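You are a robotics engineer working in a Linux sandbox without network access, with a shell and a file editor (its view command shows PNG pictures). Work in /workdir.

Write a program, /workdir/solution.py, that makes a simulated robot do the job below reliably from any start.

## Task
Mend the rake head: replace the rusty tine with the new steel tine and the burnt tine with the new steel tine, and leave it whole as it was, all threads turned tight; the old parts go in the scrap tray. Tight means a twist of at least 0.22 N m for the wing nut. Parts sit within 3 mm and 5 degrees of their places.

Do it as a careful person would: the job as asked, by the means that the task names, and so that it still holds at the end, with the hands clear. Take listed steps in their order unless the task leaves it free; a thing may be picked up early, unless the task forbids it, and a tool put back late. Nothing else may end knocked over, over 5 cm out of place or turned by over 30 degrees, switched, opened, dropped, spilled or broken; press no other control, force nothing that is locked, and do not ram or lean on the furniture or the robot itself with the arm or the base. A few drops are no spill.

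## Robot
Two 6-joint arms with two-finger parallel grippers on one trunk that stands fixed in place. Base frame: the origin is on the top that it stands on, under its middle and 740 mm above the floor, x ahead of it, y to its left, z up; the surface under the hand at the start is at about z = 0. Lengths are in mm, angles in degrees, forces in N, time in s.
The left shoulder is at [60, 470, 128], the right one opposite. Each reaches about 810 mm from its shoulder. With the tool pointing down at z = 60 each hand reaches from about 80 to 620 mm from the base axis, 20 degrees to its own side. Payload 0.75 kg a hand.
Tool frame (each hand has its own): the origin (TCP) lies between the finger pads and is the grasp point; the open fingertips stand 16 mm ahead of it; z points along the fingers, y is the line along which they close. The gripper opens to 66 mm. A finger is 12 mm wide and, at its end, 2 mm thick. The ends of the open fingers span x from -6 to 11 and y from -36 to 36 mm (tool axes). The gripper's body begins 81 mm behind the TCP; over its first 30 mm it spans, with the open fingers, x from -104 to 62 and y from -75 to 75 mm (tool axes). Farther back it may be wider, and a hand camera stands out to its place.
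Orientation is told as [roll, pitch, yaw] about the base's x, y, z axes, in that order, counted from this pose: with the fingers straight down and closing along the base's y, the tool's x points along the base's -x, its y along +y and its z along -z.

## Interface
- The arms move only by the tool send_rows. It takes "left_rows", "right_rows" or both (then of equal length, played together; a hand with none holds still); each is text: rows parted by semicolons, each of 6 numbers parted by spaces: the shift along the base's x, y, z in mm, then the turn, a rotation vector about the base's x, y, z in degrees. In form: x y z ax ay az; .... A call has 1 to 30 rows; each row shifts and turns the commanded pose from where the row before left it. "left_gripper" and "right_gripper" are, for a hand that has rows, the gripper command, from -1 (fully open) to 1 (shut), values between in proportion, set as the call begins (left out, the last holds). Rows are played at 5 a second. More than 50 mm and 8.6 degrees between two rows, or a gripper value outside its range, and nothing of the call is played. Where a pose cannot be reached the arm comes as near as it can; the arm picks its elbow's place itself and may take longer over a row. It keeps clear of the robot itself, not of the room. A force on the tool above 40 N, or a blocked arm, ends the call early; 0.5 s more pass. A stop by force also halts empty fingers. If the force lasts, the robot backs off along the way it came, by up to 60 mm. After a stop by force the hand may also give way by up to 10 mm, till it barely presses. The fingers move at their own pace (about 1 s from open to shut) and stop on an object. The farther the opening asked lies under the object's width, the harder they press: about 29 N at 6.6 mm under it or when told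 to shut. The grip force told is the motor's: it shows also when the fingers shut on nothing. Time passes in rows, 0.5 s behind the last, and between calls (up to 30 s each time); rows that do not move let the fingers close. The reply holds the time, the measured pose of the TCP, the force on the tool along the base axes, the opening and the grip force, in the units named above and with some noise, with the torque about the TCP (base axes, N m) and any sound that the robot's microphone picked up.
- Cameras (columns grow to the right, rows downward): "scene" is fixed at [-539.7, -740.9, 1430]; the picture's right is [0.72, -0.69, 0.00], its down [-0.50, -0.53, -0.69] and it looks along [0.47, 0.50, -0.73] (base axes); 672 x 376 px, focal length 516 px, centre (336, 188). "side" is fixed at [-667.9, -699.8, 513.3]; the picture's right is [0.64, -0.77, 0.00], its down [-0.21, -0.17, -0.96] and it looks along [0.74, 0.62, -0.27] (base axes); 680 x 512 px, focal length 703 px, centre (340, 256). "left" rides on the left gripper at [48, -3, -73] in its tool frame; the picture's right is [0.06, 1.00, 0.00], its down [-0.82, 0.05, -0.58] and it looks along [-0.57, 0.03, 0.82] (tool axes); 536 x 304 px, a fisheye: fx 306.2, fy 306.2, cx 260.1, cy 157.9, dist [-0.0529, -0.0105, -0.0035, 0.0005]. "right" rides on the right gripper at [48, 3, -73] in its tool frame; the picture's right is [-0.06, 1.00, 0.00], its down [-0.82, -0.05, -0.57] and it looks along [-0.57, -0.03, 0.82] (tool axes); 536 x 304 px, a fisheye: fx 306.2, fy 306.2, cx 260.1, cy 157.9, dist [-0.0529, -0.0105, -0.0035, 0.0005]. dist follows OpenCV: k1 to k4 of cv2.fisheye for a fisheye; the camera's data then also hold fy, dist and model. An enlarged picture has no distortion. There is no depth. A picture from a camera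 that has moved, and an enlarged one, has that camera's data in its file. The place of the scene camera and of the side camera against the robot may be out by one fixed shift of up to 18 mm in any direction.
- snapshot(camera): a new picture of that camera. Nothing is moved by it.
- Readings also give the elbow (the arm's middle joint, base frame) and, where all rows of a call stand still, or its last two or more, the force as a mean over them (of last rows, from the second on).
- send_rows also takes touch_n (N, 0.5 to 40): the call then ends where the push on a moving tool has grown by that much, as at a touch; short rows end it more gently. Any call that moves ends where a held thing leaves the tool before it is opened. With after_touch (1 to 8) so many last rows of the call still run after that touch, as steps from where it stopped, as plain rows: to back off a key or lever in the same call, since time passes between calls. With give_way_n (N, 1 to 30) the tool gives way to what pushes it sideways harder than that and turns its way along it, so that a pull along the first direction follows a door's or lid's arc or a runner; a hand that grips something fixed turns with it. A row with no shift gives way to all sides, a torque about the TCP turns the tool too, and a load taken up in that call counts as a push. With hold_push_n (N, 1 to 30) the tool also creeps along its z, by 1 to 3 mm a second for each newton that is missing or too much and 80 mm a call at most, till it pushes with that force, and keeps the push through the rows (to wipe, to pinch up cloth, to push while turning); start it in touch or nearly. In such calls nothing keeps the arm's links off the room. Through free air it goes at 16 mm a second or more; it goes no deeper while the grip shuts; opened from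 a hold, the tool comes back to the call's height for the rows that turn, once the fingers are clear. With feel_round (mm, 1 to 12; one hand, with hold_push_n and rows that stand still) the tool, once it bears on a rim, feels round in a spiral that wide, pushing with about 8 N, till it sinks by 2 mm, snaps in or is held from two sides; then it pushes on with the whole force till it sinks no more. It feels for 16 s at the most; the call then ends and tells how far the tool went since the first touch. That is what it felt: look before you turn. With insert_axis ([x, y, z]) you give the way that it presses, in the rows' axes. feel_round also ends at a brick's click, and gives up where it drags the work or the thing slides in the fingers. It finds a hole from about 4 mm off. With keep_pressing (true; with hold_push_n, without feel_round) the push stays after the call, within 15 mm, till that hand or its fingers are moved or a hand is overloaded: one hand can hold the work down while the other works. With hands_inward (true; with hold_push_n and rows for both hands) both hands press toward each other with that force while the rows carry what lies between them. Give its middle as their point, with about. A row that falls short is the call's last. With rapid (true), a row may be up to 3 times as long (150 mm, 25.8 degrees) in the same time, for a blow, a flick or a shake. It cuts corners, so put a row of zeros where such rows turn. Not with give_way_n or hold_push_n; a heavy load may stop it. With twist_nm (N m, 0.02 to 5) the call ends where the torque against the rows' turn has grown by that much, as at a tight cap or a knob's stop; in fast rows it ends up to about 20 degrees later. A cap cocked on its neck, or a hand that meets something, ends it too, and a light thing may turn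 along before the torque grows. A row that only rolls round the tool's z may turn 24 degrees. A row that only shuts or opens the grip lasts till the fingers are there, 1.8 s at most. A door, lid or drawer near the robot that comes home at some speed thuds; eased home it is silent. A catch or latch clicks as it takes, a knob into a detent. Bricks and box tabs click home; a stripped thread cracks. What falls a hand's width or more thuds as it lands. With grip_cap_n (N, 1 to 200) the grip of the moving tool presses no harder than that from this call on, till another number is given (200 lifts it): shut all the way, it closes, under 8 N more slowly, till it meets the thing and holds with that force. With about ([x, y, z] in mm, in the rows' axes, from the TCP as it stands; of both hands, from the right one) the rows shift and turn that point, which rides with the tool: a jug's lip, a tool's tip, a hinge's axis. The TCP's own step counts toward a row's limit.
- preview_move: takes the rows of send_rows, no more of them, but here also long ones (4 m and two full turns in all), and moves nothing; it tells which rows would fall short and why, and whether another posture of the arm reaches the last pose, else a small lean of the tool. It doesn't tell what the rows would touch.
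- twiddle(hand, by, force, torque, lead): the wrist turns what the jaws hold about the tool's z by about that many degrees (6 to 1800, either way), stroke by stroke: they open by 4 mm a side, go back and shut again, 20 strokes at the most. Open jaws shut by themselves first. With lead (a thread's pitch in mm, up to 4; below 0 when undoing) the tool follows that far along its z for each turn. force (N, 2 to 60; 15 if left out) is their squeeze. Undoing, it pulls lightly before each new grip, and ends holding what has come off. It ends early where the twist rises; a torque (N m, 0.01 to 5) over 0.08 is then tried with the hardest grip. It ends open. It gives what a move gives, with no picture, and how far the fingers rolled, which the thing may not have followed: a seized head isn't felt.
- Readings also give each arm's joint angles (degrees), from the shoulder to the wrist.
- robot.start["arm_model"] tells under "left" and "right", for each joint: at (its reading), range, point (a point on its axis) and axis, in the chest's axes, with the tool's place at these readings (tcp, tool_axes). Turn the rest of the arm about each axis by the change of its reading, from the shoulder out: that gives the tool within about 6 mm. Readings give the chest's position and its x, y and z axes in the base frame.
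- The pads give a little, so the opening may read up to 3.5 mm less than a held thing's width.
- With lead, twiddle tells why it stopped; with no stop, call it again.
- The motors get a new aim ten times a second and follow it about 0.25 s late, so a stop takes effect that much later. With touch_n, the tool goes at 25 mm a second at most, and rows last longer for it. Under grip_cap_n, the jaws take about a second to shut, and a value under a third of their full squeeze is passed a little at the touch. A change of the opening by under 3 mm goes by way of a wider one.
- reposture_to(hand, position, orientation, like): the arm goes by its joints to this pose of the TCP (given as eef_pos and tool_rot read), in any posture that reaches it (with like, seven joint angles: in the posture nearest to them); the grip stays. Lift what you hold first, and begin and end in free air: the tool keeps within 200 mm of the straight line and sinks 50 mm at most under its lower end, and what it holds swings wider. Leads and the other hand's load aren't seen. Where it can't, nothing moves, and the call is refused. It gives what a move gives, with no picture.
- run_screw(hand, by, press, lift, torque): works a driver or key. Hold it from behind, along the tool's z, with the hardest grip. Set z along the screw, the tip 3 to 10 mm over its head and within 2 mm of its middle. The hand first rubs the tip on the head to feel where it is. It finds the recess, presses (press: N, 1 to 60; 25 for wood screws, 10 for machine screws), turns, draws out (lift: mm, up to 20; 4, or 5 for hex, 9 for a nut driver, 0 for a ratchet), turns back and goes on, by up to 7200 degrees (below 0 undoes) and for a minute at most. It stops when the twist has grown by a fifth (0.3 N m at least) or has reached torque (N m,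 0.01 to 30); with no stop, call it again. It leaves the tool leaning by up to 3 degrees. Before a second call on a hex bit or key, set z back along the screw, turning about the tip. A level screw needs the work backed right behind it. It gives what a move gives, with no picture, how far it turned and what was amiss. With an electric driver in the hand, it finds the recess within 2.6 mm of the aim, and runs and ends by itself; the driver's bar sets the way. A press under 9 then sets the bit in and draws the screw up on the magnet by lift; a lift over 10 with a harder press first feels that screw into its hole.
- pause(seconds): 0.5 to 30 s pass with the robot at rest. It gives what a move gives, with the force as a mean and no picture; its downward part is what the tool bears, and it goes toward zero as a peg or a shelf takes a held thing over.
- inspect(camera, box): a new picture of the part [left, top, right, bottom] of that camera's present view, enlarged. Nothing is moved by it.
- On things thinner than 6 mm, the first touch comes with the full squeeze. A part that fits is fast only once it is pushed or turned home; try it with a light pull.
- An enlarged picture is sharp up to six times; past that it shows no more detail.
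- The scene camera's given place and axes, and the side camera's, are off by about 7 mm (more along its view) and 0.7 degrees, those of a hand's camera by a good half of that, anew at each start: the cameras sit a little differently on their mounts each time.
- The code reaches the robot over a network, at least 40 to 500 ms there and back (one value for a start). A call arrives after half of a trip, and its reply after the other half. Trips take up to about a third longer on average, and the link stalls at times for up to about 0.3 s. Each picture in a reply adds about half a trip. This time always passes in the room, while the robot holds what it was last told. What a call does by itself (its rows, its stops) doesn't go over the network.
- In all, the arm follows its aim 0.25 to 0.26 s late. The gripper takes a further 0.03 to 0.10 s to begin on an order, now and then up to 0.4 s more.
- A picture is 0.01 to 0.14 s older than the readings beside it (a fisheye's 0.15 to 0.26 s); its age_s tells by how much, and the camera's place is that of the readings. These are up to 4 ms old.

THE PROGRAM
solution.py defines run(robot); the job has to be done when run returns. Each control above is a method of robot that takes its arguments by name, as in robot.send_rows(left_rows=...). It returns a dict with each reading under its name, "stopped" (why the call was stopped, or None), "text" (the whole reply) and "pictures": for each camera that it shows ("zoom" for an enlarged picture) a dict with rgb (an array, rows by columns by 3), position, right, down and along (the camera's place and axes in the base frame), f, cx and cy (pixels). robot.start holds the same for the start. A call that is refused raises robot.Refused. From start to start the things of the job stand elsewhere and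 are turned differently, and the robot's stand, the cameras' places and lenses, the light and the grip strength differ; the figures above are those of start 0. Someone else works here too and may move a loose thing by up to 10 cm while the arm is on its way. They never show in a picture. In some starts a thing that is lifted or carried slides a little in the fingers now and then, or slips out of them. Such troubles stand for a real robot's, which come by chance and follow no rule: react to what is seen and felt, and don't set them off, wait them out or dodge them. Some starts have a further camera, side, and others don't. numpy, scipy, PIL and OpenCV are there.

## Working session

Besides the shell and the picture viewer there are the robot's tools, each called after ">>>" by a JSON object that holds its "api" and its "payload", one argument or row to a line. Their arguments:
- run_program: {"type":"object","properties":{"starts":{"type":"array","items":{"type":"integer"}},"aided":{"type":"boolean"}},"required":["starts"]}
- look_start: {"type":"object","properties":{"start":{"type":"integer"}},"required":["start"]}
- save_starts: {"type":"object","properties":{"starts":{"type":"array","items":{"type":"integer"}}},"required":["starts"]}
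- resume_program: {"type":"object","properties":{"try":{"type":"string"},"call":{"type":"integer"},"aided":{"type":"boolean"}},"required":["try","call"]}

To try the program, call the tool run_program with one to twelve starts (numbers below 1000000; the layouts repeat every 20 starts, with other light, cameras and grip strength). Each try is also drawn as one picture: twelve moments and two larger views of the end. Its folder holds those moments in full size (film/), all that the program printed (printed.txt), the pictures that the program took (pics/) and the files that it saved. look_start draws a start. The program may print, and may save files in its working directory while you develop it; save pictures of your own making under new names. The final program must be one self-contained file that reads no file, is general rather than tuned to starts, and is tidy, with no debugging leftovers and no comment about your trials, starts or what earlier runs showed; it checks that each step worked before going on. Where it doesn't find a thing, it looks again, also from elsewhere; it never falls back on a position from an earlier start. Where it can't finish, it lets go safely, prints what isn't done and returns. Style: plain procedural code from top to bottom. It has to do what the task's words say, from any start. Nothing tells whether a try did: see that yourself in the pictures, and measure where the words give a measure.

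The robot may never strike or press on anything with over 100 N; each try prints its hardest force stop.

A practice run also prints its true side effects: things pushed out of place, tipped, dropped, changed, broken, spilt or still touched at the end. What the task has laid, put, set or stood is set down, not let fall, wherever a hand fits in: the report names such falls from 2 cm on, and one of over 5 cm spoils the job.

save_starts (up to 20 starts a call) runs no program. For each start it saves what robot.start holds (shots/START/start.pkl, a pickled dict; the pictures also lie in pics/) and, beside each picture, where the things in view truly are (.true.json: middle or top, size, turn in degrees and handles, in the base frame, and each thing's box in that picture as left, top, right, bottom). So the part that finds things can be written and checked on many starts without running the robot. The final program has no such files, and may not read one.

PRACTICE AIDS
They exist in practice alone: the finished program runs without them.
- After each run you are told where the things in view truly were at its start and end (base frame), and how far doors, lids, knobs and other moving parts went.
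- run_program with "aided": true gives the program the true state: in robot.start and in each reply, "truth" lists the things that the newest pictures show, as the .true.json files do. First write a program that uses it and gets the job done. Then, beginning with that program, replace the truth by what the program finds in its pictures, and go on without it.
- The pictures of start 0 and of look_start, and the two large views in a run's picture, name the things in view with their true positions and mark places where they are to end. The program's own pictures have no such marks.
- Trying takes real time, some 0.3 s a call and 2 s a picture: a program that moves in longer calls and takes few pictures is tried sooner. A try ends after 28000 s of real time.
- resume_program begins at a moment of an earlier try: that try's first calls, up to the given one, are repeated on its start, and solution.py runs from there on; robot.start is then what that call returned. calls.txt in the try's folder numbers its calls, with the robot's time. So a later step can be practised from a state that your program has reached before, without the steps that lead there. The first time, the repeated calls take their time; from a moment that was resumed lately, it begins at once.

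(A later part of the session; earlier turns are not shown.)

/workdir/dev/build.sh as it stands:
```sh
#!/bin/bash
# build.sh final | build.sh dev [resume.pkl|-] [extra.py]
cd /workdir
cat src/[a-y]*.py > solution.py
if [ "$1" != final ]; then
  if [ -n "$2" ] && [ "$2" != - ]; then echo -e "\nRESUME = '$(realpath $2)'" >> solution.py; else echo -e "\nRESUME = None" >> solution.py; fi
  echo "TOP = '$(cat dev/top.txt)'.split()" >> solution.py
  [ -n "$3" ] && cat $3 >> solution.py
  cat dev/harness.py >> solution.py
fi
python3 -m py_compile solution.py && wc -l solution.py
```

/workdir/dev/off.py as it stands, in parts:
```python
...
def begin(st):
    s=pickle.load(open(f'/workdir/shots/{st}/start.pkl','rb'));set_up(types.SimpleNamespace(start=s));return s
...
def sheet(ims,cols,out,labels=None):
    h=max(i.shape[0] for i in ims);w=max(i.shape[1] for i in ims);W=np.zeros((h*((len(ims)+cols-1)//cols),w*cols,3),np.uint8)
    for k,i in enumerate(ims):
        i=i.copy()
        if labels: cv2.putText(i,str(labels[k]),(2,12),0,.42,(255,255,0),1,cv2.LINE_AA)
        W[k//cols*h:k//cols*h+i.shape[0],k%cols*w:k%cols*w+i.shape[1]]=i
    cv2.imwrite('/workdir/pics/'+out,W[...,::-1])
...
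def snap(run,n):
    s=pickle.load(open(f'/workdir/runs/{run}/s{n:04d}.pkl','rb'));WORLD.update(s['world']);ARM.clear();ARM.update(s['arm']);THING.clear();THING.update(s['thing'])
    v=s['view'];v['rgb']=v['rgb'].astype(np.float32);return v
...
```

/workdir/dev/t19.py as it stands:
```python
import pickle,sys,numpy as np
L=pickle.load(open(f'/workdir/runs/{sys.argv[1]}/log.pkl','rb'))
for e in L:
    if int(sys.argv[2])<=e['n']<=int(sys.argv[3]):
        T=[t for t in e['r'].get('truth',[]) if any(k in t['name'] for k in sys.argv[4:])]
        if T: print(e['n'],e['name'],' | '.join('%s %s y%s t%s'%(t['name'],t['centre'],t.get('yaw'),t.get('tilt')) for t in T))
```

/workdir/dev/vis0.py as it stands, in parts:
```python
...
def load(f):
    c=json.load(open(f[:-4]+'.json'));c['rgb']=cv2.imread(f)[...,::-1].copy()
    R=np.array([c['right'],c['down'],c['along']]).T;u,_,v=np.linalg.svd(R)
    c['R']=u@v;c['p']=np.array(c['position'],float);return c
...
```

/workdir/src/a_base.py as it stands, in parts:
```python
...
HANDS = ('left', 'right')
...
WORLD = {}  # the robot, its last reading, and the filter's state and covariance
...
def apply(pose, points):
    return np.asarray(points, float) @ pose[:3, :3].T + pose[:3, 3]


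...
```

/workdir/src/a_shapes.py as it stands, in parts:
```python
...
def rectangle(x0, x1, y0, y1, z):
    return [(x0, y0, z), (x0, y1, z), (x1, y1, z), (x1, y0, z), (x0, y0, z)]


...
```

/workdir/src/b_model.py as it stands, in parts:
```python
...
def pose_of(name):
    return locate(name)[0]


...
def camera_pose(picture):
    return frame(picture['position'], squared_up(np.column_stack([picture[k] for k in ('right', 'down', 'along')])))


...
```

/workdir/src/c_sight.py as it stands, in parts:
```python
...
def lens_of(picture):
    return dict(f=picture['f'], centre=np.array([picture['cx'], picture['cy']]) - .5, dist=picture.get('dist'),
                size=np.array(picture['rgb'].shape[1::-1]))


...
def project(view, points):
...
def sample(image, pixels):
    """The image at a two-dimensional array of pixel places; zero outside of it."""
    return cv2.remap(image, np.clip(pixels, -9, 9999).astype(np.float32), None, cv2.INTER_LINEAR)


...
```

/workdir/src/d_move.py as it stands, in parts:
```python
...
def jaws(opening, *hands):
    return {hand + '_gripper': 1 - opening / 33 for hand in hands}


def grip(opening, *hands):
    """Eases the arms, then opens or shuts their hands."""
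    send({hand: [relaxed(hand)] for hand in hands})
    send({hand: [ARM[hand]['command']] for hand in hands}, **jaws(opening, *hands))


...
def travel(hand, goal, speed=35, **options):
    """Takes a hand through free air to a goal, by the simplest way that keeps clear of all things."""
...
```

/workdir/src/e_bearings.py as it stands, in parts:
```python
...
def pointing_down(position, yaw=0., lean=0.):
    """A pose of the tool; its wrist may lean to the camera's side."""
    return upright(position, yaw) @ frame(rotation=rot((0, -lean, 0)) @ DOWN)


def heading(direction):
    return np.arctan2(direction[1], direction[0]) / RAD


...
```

View /workdir/runs/019_start146/film.png

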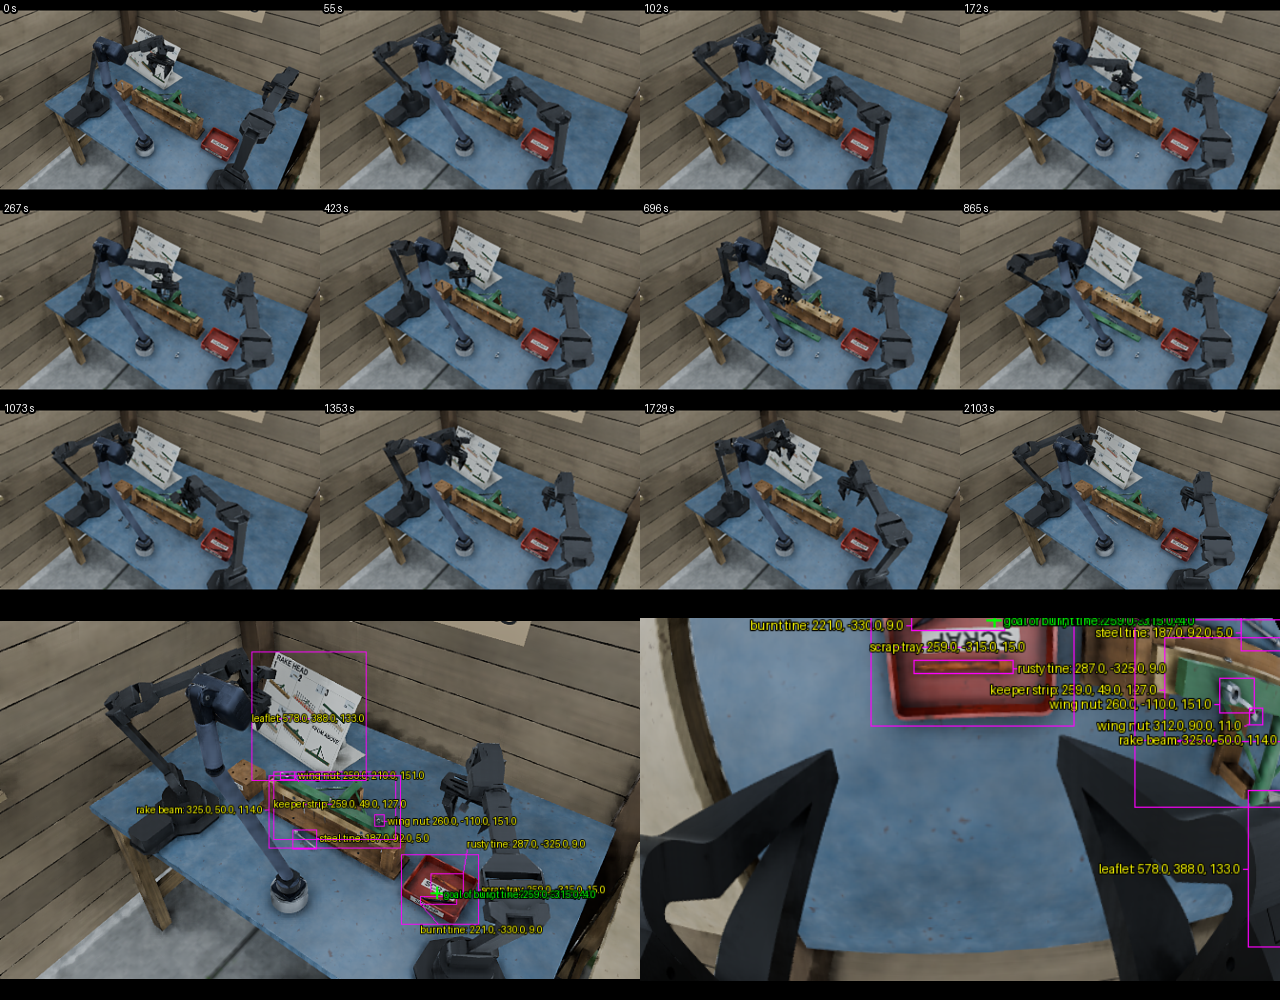

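```bash
cd /workdir; awk '$1>=502 && $1<=620' runs/019_start140/trace.txt | grep -E "spot|PRINT|settle|off|grip 0|travel|fit" | cut -c1-190 | head -90; python3 dev/t19.py 019_start140 500 620 burnt | awk '{k=$5$6$7$8; if(k!=l)print; l=k}' | head -20
```

```text
 502  PRINT trouble: the right hand was stopped on its way
 502     in attempt:2214 > scrap_tine:2022 > bring_tine_over:1955 > travel:1086 > require:973
 506   travel right <260.0 -260.0 290.0 y-0.0 t0.0>
 507    = off [ 1.65  1.17  7.5   0.17 -0.43  0.21] F[3.6 4.2 3.9] Tz0.12 w27.9
 508   fit view508 True [ 1.34  1.31  1.75  0.17  0.12 -0.11] stand 0.96 rake 0.93 right fingers 0.84
 510   travel left <260.0 340.0 290.0 y-0.0 t0.0>
 511    = off [-8.39  5.16  9.93  2.06  2.87 -0.81] F[ 4.  -2.6  4.5] Tz-0.03 w66.0
 511   travel right <220.0 -120.0 290.0 y-0.0 t0.0>
 512    = off [ 0.34 -0.63 -4.88 -0.28  0.46  0.13] F[-3.1 -7.7 -5. ] Tz0.07 w66.0
 513   fit view513 True [ 0.33  0.14  2.04  0.42 -0.21 -0.3 ] stand 0.99 rake 1.00 strip 1.00 right fingers 0.90
 514   spot view514 TINE FOUND 0.44 of 6 <262.0 -183.7 3.6 y49.9 t85.7> shift [-1.2   3.48  1.29] [ 1.71  1.73 -3.84]
 515   spot view515 TINE FOUND 0.36 of 7 <260.8 -593.0 8.1 y123.4 t88.2> shift [-1.61 -0.9   4.36] [-0.73 -0.46  1.11]
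 515   travel right <100.0 -120.0 290.0 y-0.0 t0.0>
 516    = off [-5.05  6.28  2.18  0.67 -0.15 -0.06] F[1.4 8.1 4.5] Tz0.09 w66.0
 517   fit view517 True [-0.4  -1.89 -0.4  -0.29  0.1  -0.26] stand 0.99 rake 0.89 strip 0.95 block 1.00 right fingers 0.91
 518   spot view518 TINE FOUND 0.49 of 7 <390.3 -181.2 6.5 y-82.6 t86.4> shift [ 3.03  0.35 -2.28] [1.15 0.52 0.37]
 519   spot view519 TINE FOUND 0.54 of 7 <257.2 477.1 15.3 y93.0 t89.0> shift [ 2.95 -8.07  4.83] [-3.07  6.79  7.24]
 519   travel right <340.0 -120.0 290.0 y-0.0 t0.0>
 520    = off [ 4.39 -2.68 -5.02 -0.37  0.33 -0.22] F[-8.5 -9.8 -7.1] Tz-0.09 w66.0
 521   fit view521 True [ 0.02  1.97 -2.04  0.14  0.04 -0.06] stand 0.82 rake 0.89 right fingers 1.00
 522   spot view522 TINE FOUND 0.57 of 7 <257.4 477.9 15.3 y103.4 t84.6> shift [ 0.17 -0.05  0.87] [-3.8   3.92  6.55]
 523   spot view523 TINE NONE 0.35 of 7 <356.2 -75.1 4.4 y153.7 t86.3> shift [6.21 2.67 1.87] [ 1.24  0.49 -1.86]
 524   spot view524 TINE FOUND 0.47 of 6 <345.0 143.0 2.3 y166.5 t89.2> shift [-2.    4.55 -2.5 ] [-1.88 -4.66  3.54]
 525   spot view525 TINE FOUND 0.54 of 7 <345.4 145.8 -1.7 y156.8 t83.6> shift [ 2.98  3.86 -0.36] [ 5.47 -1.85 11.31]
 525   travel right <235.0 -230.0 315.0 y-0.0 t0.0>
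 526    = off [ 0.95  0.85  4.57  0.51 -0.35  0.18] F[5.7 4.8 4.4] Tz0.10 w66.0
 527   fit view527 True [-0.05 -0.84  1.72  0.04 -0.1  -0.16] stand 1.00 rake 0.85
 527   travel right <235.0 -120.0 315.0 y-0.0 t0.0>
 528    = off [-3.87  2.38 -0.09 -0.1   0.45  0.59] F[-3.4 -9.2 -8. ] Tz0.07 w66.0
 529   fit view529 True [ 0.8   0.31  0.6   0.24 -0.01 -0.21] stand 0.97 rake 0.89
 530   spot view530 TINE NONE 0.39 of 7 <475.2 -589.7 5.4 y4.0 t89.0> shift [0.57 0.43 0.38] [-0.38  0.51  4.26]
 531   spot view531 TINE NONE 0.35 of 6 <270.4 -591.2 8.9 y91.9 t85.8> shift [-1.78 -1.8   1.98] [1.7  1.33 0.07]
 531   travel right <260.0 -400.0 315.0 y-0.0 t0.0>
 532    = off [-1.28 -4.9   3.38  0.08 -0.95  0.15] F[4.4 3.  4.1] Tz-0.06 w66.0
 533   fit view533 True [ 0.47 -0.3   1.4  -0.11  0.04  0.04] stand 0.97 rake 0.86
 534   spot view534 TINE FOUND 0.56 of 6 <366.9 -149.3 13.8 y-92.4 t88.9> shift [-2.11 -6.8   0.89] [-1.35  2.98 -0.13]
 535   spot view535 TINE FOUND 0.56 of 7 <366.8 -150.1 14.7 y-98.3 t88.6> shift [ 0.82 -0.92 -0.09] [ 0.26  0.17 -0.15]
 537   travel right <364.6 -150.1 86.6 y-0.9 t0.0>
 538    = off [-11.99  -7.31   1.79  -0.56   0.8    0.19] F[-12.9 -17.1   9.6] Tz0.27 w26.2
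 539   fit view539 True [-0.12  0.58 -0.04 -0.01 -0.07  0.19] stand 0.58 rake 0.75 right fingers 0.80
 539    spot view539 TINE NONE 0.42 of 4 <361.3 74.3 12.7 y152.2 t82.7> shift [-0.24 -0.16  0.06] [ 1.77 -3.48  6.25]
 539  PRINT trouble: a tine is not where it lay
 544    = off [-2.72  4.05 -6.08  0.29  0.9  -0.12] F[ 0.1 -0.9 -4.8] Tz0.06 w41.8
 545     = off [-2.04 -0.24 -1.2   0.    0.02  0.17] F[ 0.5  0.4 -4.6] Tz0.07 w41.8
 545   travel right <260.0 -260.0 290.0 y-0.0 t0.0>
 546    = off [ 0.2  -0.83  3.09 -0.35 -0.19 -0.41] F[-0.4 -0.1 -4.7] Tz-0.05 w41.8
 547   fit view547 True [ 0.07  0.11  0.32  0.01  0.16 -0.1 ] stand 0.97 rake 0.95 right fingers 0.93
 549   travel right <300.0 -160.0 290.0 y-0.0 t0.0>
 550    = off [-2.73 -0.31 -5.54 -0.17  0.7   0.03] F[-6.  -8.6 -7.2] Tz0.09 w65.6
 551   fit view551 True [ 1.84  0.6  -1.55  0.22 -0.13 -0.31] stand 0.96 rake 0.91 right fingers 0.95
 552   spot view552 TINE NONE 0.35 of 6 <373.2 -138.4 6.7 y-118.5 t86.3> shift [ 2.32  0.09 -3.58] [ 1.08  8.7  -2.66]
 553   spot view553 TINE NONE 0.36 of 6 <416.6 -585.3 7.1 y-69.9 t88.0> shift [ 2.38 -0.21 -2.82] [-0.5  -0.57  0.69]
 553   travel right <180.0 -160.0 290.0 y-0.0 t0.0>
 554    = off [-0.91  2.83  4.33  0.55 -0.34  0.12] F[3.4 5.6 4.3] Tz0.11 w65.6
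 555   fit view555 True [-0.82 -1.15  1.29  0.02  0.11  0.01] stand 0.98 rake 0.95 strip 1.00 right fingers 0.85
 556   spot view556 TINE FOUND 0.61 of 6 <247.1 -307.9 10.7 y45.6 t88.6> shift [-4.7  -3.35  7.56] [-3.95  7.09 -1.29]
 558   travel left <260.0 340.0 290.0 y-0.0 t0.0>
 559    = off [-4.13  7.    5.85  3.06  2.    0.19] F[ 4.7 -1.7  3.9] Tz-0.07 w27.9
 559   travel right <242.3 -255.4 61.7 y-88.3 t45.0>
 560    = off [ 0.1   2.53 -3.26  0.47  0.11  0.04] F[0.9 1.1 2.8] Tz0.08 w27.5
 561   fit view561 True [ 2.5  -0.06  1.01  0.08 -0.64  0.24] strip 0.77 right fingers 0.70
 561    spot view561 TINE FOUND 0.61 of 4 <243.9 -308.6 8.2 y-27.0 t86.3> shift [3.17 2.49 0.56] [-2.31  2.34  3.35]
 561   settle r<244.0 -288.4 32.8 y-88.5 t45.0> [ 2.8  0.  11. ] 1
 562    = off [0.33 0.77 0.05 0.12 0.   0.25] F[ 1.7  3.9 -0.6] Tz0.03 w27.5
 563   fit view563 True [ 0.24 -0.07  0.22 -0.02 -0.03 -0.01] strip 0.74 right fingers 0.86
 563    spot view563 TINE FOUND 0.51 of 3 <243.8 -314.6 10.2 y-17.7 t83.9> shift [ 0.67 -5.16 -1.66] [-5.91  1.93  0.  ]
 563   settle r<243.9 -298.8 26.4 y-90.2 t45.0> [ 2.8  0.  11. ] 1
 566    = off [-0.06 -0.22 -0.2   0.54  0.03 -0.05] F[ 1.5  3.8 -4.4] Tz-0.09 w27.5
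 567    = off [0.47 1.76 1.16 0.29 0.03 0.35] F[-0.3  2.2  5.8] Tz-0.03 w27.5
 569   grip 0 <244.9 -302.3 22.6 y-89.7 t44.8> F[-1.8 -1.8  1.3] Tz0.11 w3.7
 569  PRINT trouble: the jaws missed a tine
 574    = off [-1.08 -1.64 -2.25 -0.27 -0.04 -0.33] F[-0.3  0.1 -4.6] Tz0.01 w27.5
 575     = off [-1.    0.6   0.1   0.2   0.4  -0.07] F[-0.7 -0.6 -5.1] Tz0.03 w27.5
 575   travel right <260.0 -260.0 290.0 y-0.0 t0.0>
 576    = off [-1.22  0.35  2.04 -0.03  0.02  0.06] F[ 0.   1.8 -3.9] Tz-0.09 w27.5
 577   fit view577 True [0.02 0.74 1.37 0.1  0.04 0.11] stand 0.98 rake 0.95 right fingers 0.88
 579   travel right <180.0 -320.0 290.0 y-0.0 t0.0>
 580    = off [-2.14 -0.86  4.76  0.76 -0.47 -0.07] F[5.1 2.9 3.8] Tz0.06 w65.6
 581   fit view581 True [ 0.35  0.21  0.35 -0.15  0.14 -0.25] stand 0.98 strip 1.00 right fingers 0.86
 582   spot view582 TINE FOUND 0.62 of 6 <239.5 -308.5 9.5 y44.0 t88.0> shift [-4.38 -2.39  1.66] [-4.62  4.75 -1.99]
 582   travel right <60.0 -320.0 290.0 y-0.0 t0.0>
 583    = off [-2.21  2.85 -1.15  0.05 -0.15 -0.13] F[1.9 3.1 4.6] Tz0.06 w65.6
 584   fit view584 True [ 0.1   0.25  0.23  0.08 -0.02 -0.1 ] strip 0.89 right fingers 0.78
 585   spot view585 TINE FOUND 0.62 of 7 <239.6 -308.6 9.2 y48.8 t87.3> shift [-0.08  0.29  0.12] [-0.65 -0.2  -1.1 ]
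 587   travel right <239.4 -255.4 62.6 y-89.8 t45.0>
 588    = off [ 0.65 -3.93 -4.12 -0.62  1.05  0.31] F[-4.4 -5.8  0.8] Tz0.03 w27.5
 589   fit view589 True [ 1.87 -0.41  0.6  -0.02 -0.42  0.2 ] strip 0.84 right fingers 0.75
 589    spot view589 TINE FOUND 0.60 of 4 <239.9 -307.8 13.6 y176.9 t88.8> shift [ 1.28 -1.72  0.01] [-0.44  0.36  2.24]
 589   settle r<239.5 -286.8 39.4 y-93.9 t45.0> [ 2.8  0.  11. ] 1
 592    = off [-0.46  0.22 -1.81  0.85  0.36 -0.34] F[-0.6 -1.6 -0.5] Tz0.00 w27.5
500 send_rows burnt tine [310.0, 0.0, 72.0] y-91.0 t0
```

```bash
cd /workdir/dev; python3 - <<'E'
from off import *
s=begin(0) if __import__('os').path.exists('/workdir/shots/0') else None
p=s['pictures']['side'];v=dict(lens_of(p),pose=camera_pose(p));im=p['rgb'].copy()
ims=[]
for h in HANDS:
    T=pose_of(h);c=project(v,apply(T,(0,0,-70))).astype(int);sc=4
    x0,y0=max(c[0]-80,0),max(c[1]-70,0)
    crop=cv2.resize((im[y0:y0+140,x0:x0+160].astype(np.float32)/255)**.6*255,None,fx=sc,fy=sc,interpolation=cv2.INTER_CUBIC).clip(0,255).astype(np.uint8)
    for z in (-81,-111):
        P=(project(v,apply(T,rectangle(-104,62,-75,75,z)))-[x0,y0]+.5)*sc
        cv2.polylines(crop,[P.astype(np.int32)],False,(255,255,0),1)
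    ims.append(crop)
sheet(ims,2,'a.png')
E
```

```text
(no output)
```

View /workdir/pics/a.png

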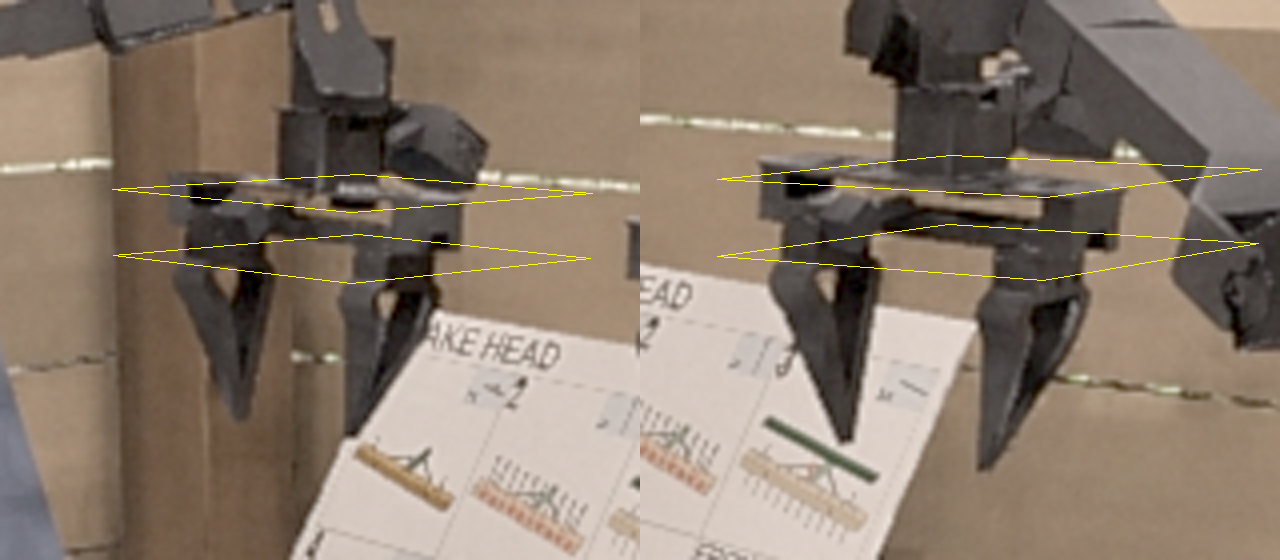

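```bash
cd /workdir; cat > dev/x_hand.py <<'E'

def mend(to_do):
    h, r, shots = 'right', WORLD['robot'], []
    cam = 'side' if 'side' in r.start['pictures'] else 'scene'
    p = r.start['pictures'][cam]; v = dict(lens_of(p), pose=camera_pose(p))
    place = np.array([200., -230, 300]); az = heading(place - v['pose'][:3, 3])
    for yaw, opening in ((az, 22), (az, 66), (az - 90, 22), (az - 180, 22)):
        travel(h, pointing_down(place, yaw), **jaws(opening, h)); grip(opening, h)
        c = project(v, apply(pose_of(h), (0, 0, -80))).astype(int); w = 100 if cam == 'side' else 55
        z = r.inspect(camera=cam, box=[int(c[0] - w), int(c[1] - w), int(c[0] + w), int(c[1] + w)])['pictures']['zoom']
        shots.append((z, pose_of(h), opening))
    pickle.dump(shots, open('shots.pkl', 'wb')); to_do.clear()
E
dev/build.sh dev - dev/x_hand.py
```

```text
2319 solution.py
```

>>> {"api": "run_program", "payload": {
  "starts": [0],
  "aided": true
}}

```text
start 0: the program ran to its end; ended at 47 s after 26 calls; force stops 0; side effects: none; picture: runs/021_start0/film.png
truly, at the start (base frame, mm): steel tine middle [310.0, 280.0, 72.0], turned -90.0 degrees; steel tine middle [310.0, 240.0, 72.0], turned -90.0 degrees; steel tine middle [310.0, 200.0, 72.0], turned -90.0 degrees; steel tine middle [310.0, 160.0, 72.0], turned -90.0 degrees; steel tine middle [310.0, 120.0, 72.0], turned -90.0 degrees; steel tine middle [286.0, 474.0, 79.0], turned -90.0 degrees; steel tine middle [310.0, 40.0, 72.0], turned -90.0 degrees; steel tine middle [286.0, 418.0, 79.0], turned -90.0 degrees; steel tine middle [310.0, -40.0, 72.0], turned -90.0 degrees; steel tine middle [310.0, -80.0, 72.0], turned -90.0 degrees; keeper strip middle [310.0, 100.0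, 127.0], turned -90.0 degrees; wing nut middle [310.0, 260.0, 144.0], turned -90.0 degrees; wing nut middle [310.0, 100.0, 144.0], turned -90.0 degrees; wing nut middle [310.0, -60.0, 144.0], turned -90.0 degrees; rusty tine middle [310.0, 80.0, 72.0], turned -90.0 degrees; burnt tine middle [310.0, 0.0, 72.0], turned -90.0 degrees
truly, at the end (base frame, mm): steel tine middle [310.0, 280.0, 72.0], turned -90.0 degrees; steel tine middle [310.0, 240.0, 72.0], turned -90.0 degrees; steel tine middle [310.0, 200.0, 72.0], turned -90.0 degrees; steel tine middle [310.0, 160.0, 72.0], turned -90.0 degrees; steel tine middle [310.0, 120.0, 72.0], turned -90.0 degrees; steel tine middle [286.0, 474.0, 79.0], turned -90.0 degrees; steel tine middle [310.0, 40.0, 72.0], turned -90.0 degrees; steel tine middle [286.0, 418.0, 79.0], turned -90.0 degrees; steel tine middle [310.0, -40.0, 72.0], turned -90.0 degrees; steel tine middle [310.0, -80.0, 72.0], turned -90.0 degrees; keeper strip middle [310.0, 100.0, 127.0], turned -90.0 degrees; wing nut middle [310.0, 260.0, 144.0], turned -90.0 degrees; wing nut middle [310.0, 100.0, 144.0], turned -90.0 degrees; wing nut middle [310.0, -60.0, 144.0], turned -90.0 degrees; rusty tine middle [310.0, 80.0, 72.0], turned -90.0 degrees; burnt tine middle [310.0, 0.0, 72.0], turned -90.0 degrees
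26 The rake head is mended.
```

```bash
cd /workdir/dev; cat > t49.py <<'E'
from off import *
ims=[]
for k,(p,T,o) in enumerate(pickle.load(open('/workdir/runs/021_start0/shots.pkl','rb'))):
    v=dict(lens_of(p),pose=camera_pose(p));ax=1 if k<2 else 0
    a=np.arange(-130,130,.5);z=np.arange(-230,40,.5);P=np.zeros((len(z),len(a),3));P[...,ax]=a[None];P[...,2]=z[:,None]
    im=((sample(p['rgb'].astype(np.float32),project(v,apply(T,P)))/255)**.55*255).clip(0,255).astype(np.uint8).copy()
    for g in range(-120,121,20):
        im[::4,int((g+130)*2)]=(255,255,0) if g else (255,0,0);cv2.putText(im,str(g),(int((g+130)*2)-12,535),0,.35,(255,255,255))
    for g in range(-220,21,20):
        im[int((g+230)*2),::4]=(255,255,0) if g else (255,0,0);cv2.putText(im,str(g),(0,int((g+230)*2)),0,.35,(255,255,255))
    ims.append(im)
sheet(ims,2,'a.png')
E
python3 t49.py
```

```text
(no output)
```

View /workdir/pics/a.png

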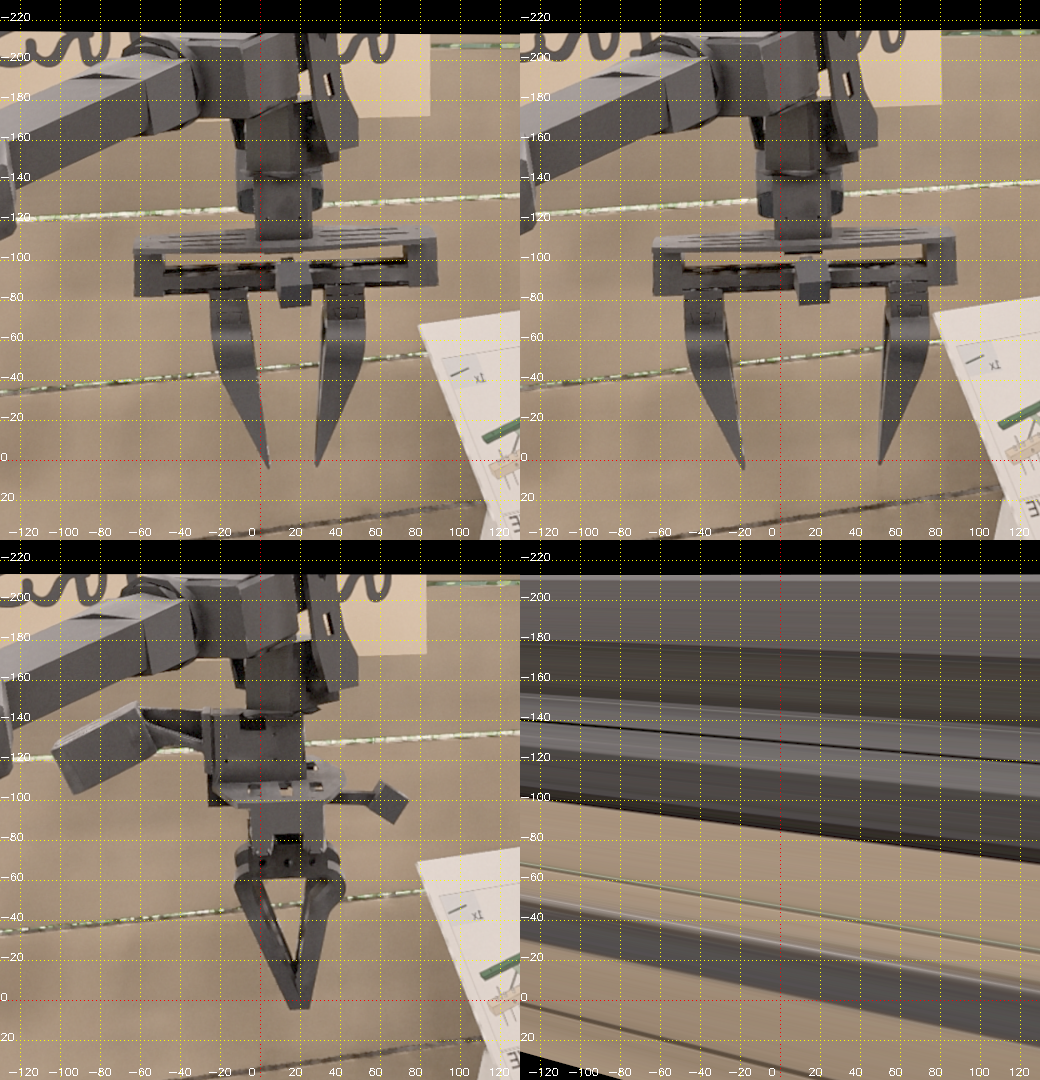

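```bash
cd /workdir/dev; python3 t19.py 019_start140 500 1017 burnt | awk '{k=$5$6$7$8; if(k!=l)print; l=k}' | head -5;  python3 t19.py 019_start145 358 520 rusty | awk '{k=$5$6$7$8; if(k!=l)print; l=k}' | head -5; awk '$1>=361 && $1<=403' ../runs/019_start145/trace.txt | grep -E "spot|PRINT|travel|fit" | cut -c1-150 | head -30; python3 - <<'E'
from off import *
ims=[]
for run,n,p in (('019_start140',513,(136,-175,5)),('019_start140',517,(136,-175,5)),('019_start140',555,(136,-175,5)),('019_start140',529,(136,-175,5))):
    v=snap(run,n);im=v['rgb'].astype(np.uint8).copy();q=project(v,np.array(p,float));cv2.circle(im,tuple(q.astype(int).tolist()),35,(255,255,0),1);ims.append(im)
sheet(ims,2,'a.png')
E
```

```text
500 send_rows burnt tine [310.0, 0.0, 72.0] y-91.0 t0
668 send_rows burnt tine [310.0, 0.0, 72.0] y-92.0 t0
676 send_rows burnt tine [311.0, 0.0, 72.0] y-91.0 t3
677 send_rows burnt tine [311.0, -1.0, 72.0] y-88.0 t0
678 send_rows burnt tine [311.0, -1.0, 72.0] y-89.0 t2
358 inspect rusty tine [191.0, 84.0, 170.0] y-91.0 t1
359 send_rows rusty tine [192.0, 87.0, 193.0] y-91.0 t1
360 send_rows rusty tine [194.0, 30.0, 25.0] y-133.0 t78
361 send_rows rusty tine [206.0, 26.0, 5.0] y-177.0 t88
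 361  PRINT trouble: the right hand was stopped on its way
 361     in attempt:2214 > scrap_tine:2022 > bring_tine_over:1955 > travel:1086 > require:973
 365   travel right <220.0 -260.0 290.0 y-0.0 t0.0>
 367   fit view367 True [-0.55  0.49  1.21  0.14  0.17 -0.12] stand 0.83 rake 0.95 strip 1.00 right fingers 0.81
 369   travel right <260.0 -340.0 290.0 y-0.0 t0.0>
 370   travel left <140.0 80.0 290.0 y-0.0 t0.0>
 372   fit view372 True [ 0.79 -0.55 -0.26 -0.11  0.24 -0.23] stand 0.84 rake 0.83 strip 0.90 block 0.87 left fingers 0.86
 372   travel left <0.0 140.0 290.0 y-0.0 t0.0>
 374   fit view374 True [-0.02  0.5   0.7  -0.01  0.1   0.08] stand 0.76 rake 0.71 strip 0.83 left fingers 0.96
 374   travel left <260.0 80.0 290.0 y-0.0 t0.0>
 376   fit view376 True [ 1.91 -0.33 -0.87  0.04 -0.27 -0.38] stand 0.93 rake 0.89 block 0.96 left fingers 1.00
 376   travel left <235.0 230.0 315.0 y-0.0 t0.0>
 378   fit view378 True [ 0.98 -0.6  -0.05  0.03  0.05 -0.15] stand 0.77 rake 0.87
 378   travel left <235.0 120.0 315.0 y-0.0 t0.0>
 380   fit view380 True [ 0.2  -0.44  0.29 -0.17  0.1  -0.03] stand 0.79 rake 0.89
 380   travel left <260.0 400.0 315.0 y-0.0 t0.0>
 382   fit view382 True [ 1.04  0.45  0.25  0.07 -0.37 -0.28] stand 0.58 rake 0.90
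 382   travel left <280.0 300.0 315.0 y-90.0 t0.0>
 384   fit view384 True [ 0.11 -1.2  -1.57 -0.18  0.36  0.01] stand 0.70 rake 0.89
 384   travel left <280.0 250.0 315.0 y90.0 t0.0>
 386   fit view386 True [-0.69  1.25 -0.03  0.29 -0.2   0.18] stand 0.99 rake 0.98
 386   travel left <330.0 250.0 315.0 y180.0 t0.0>
 389   fit view389 True [-1.78 -0.34  1.78  0.05 -0.29 -0.17] stand 0.78 rake 0.90
 389   travel right <235.0 -230.0 315.0 y-0.0 t0.0>
 391   fit view391 True [ 0.13  1.28 -0.14  0.18 -0.04 -0.03] stand 0.81 rake 0.92
 391   travel left <260.0 340.0 290.0 y-0.0 t0.0>
 392   travel right <235.0 -120.0 315.0 y-0.0 t0.0>
 394   fit view394 True [ 0.71  1.31 -0.73  0.14 -0.05 -0.01] stand 0.98 rake 0.90
 394   travel right <260.0 -400.0 315.0 y-0.0 t0.0>
 396   fit view396 True [-1.62 -0.07 -0.65  0.13  0.03  0.04] stand 0.70 rake 0.90
```

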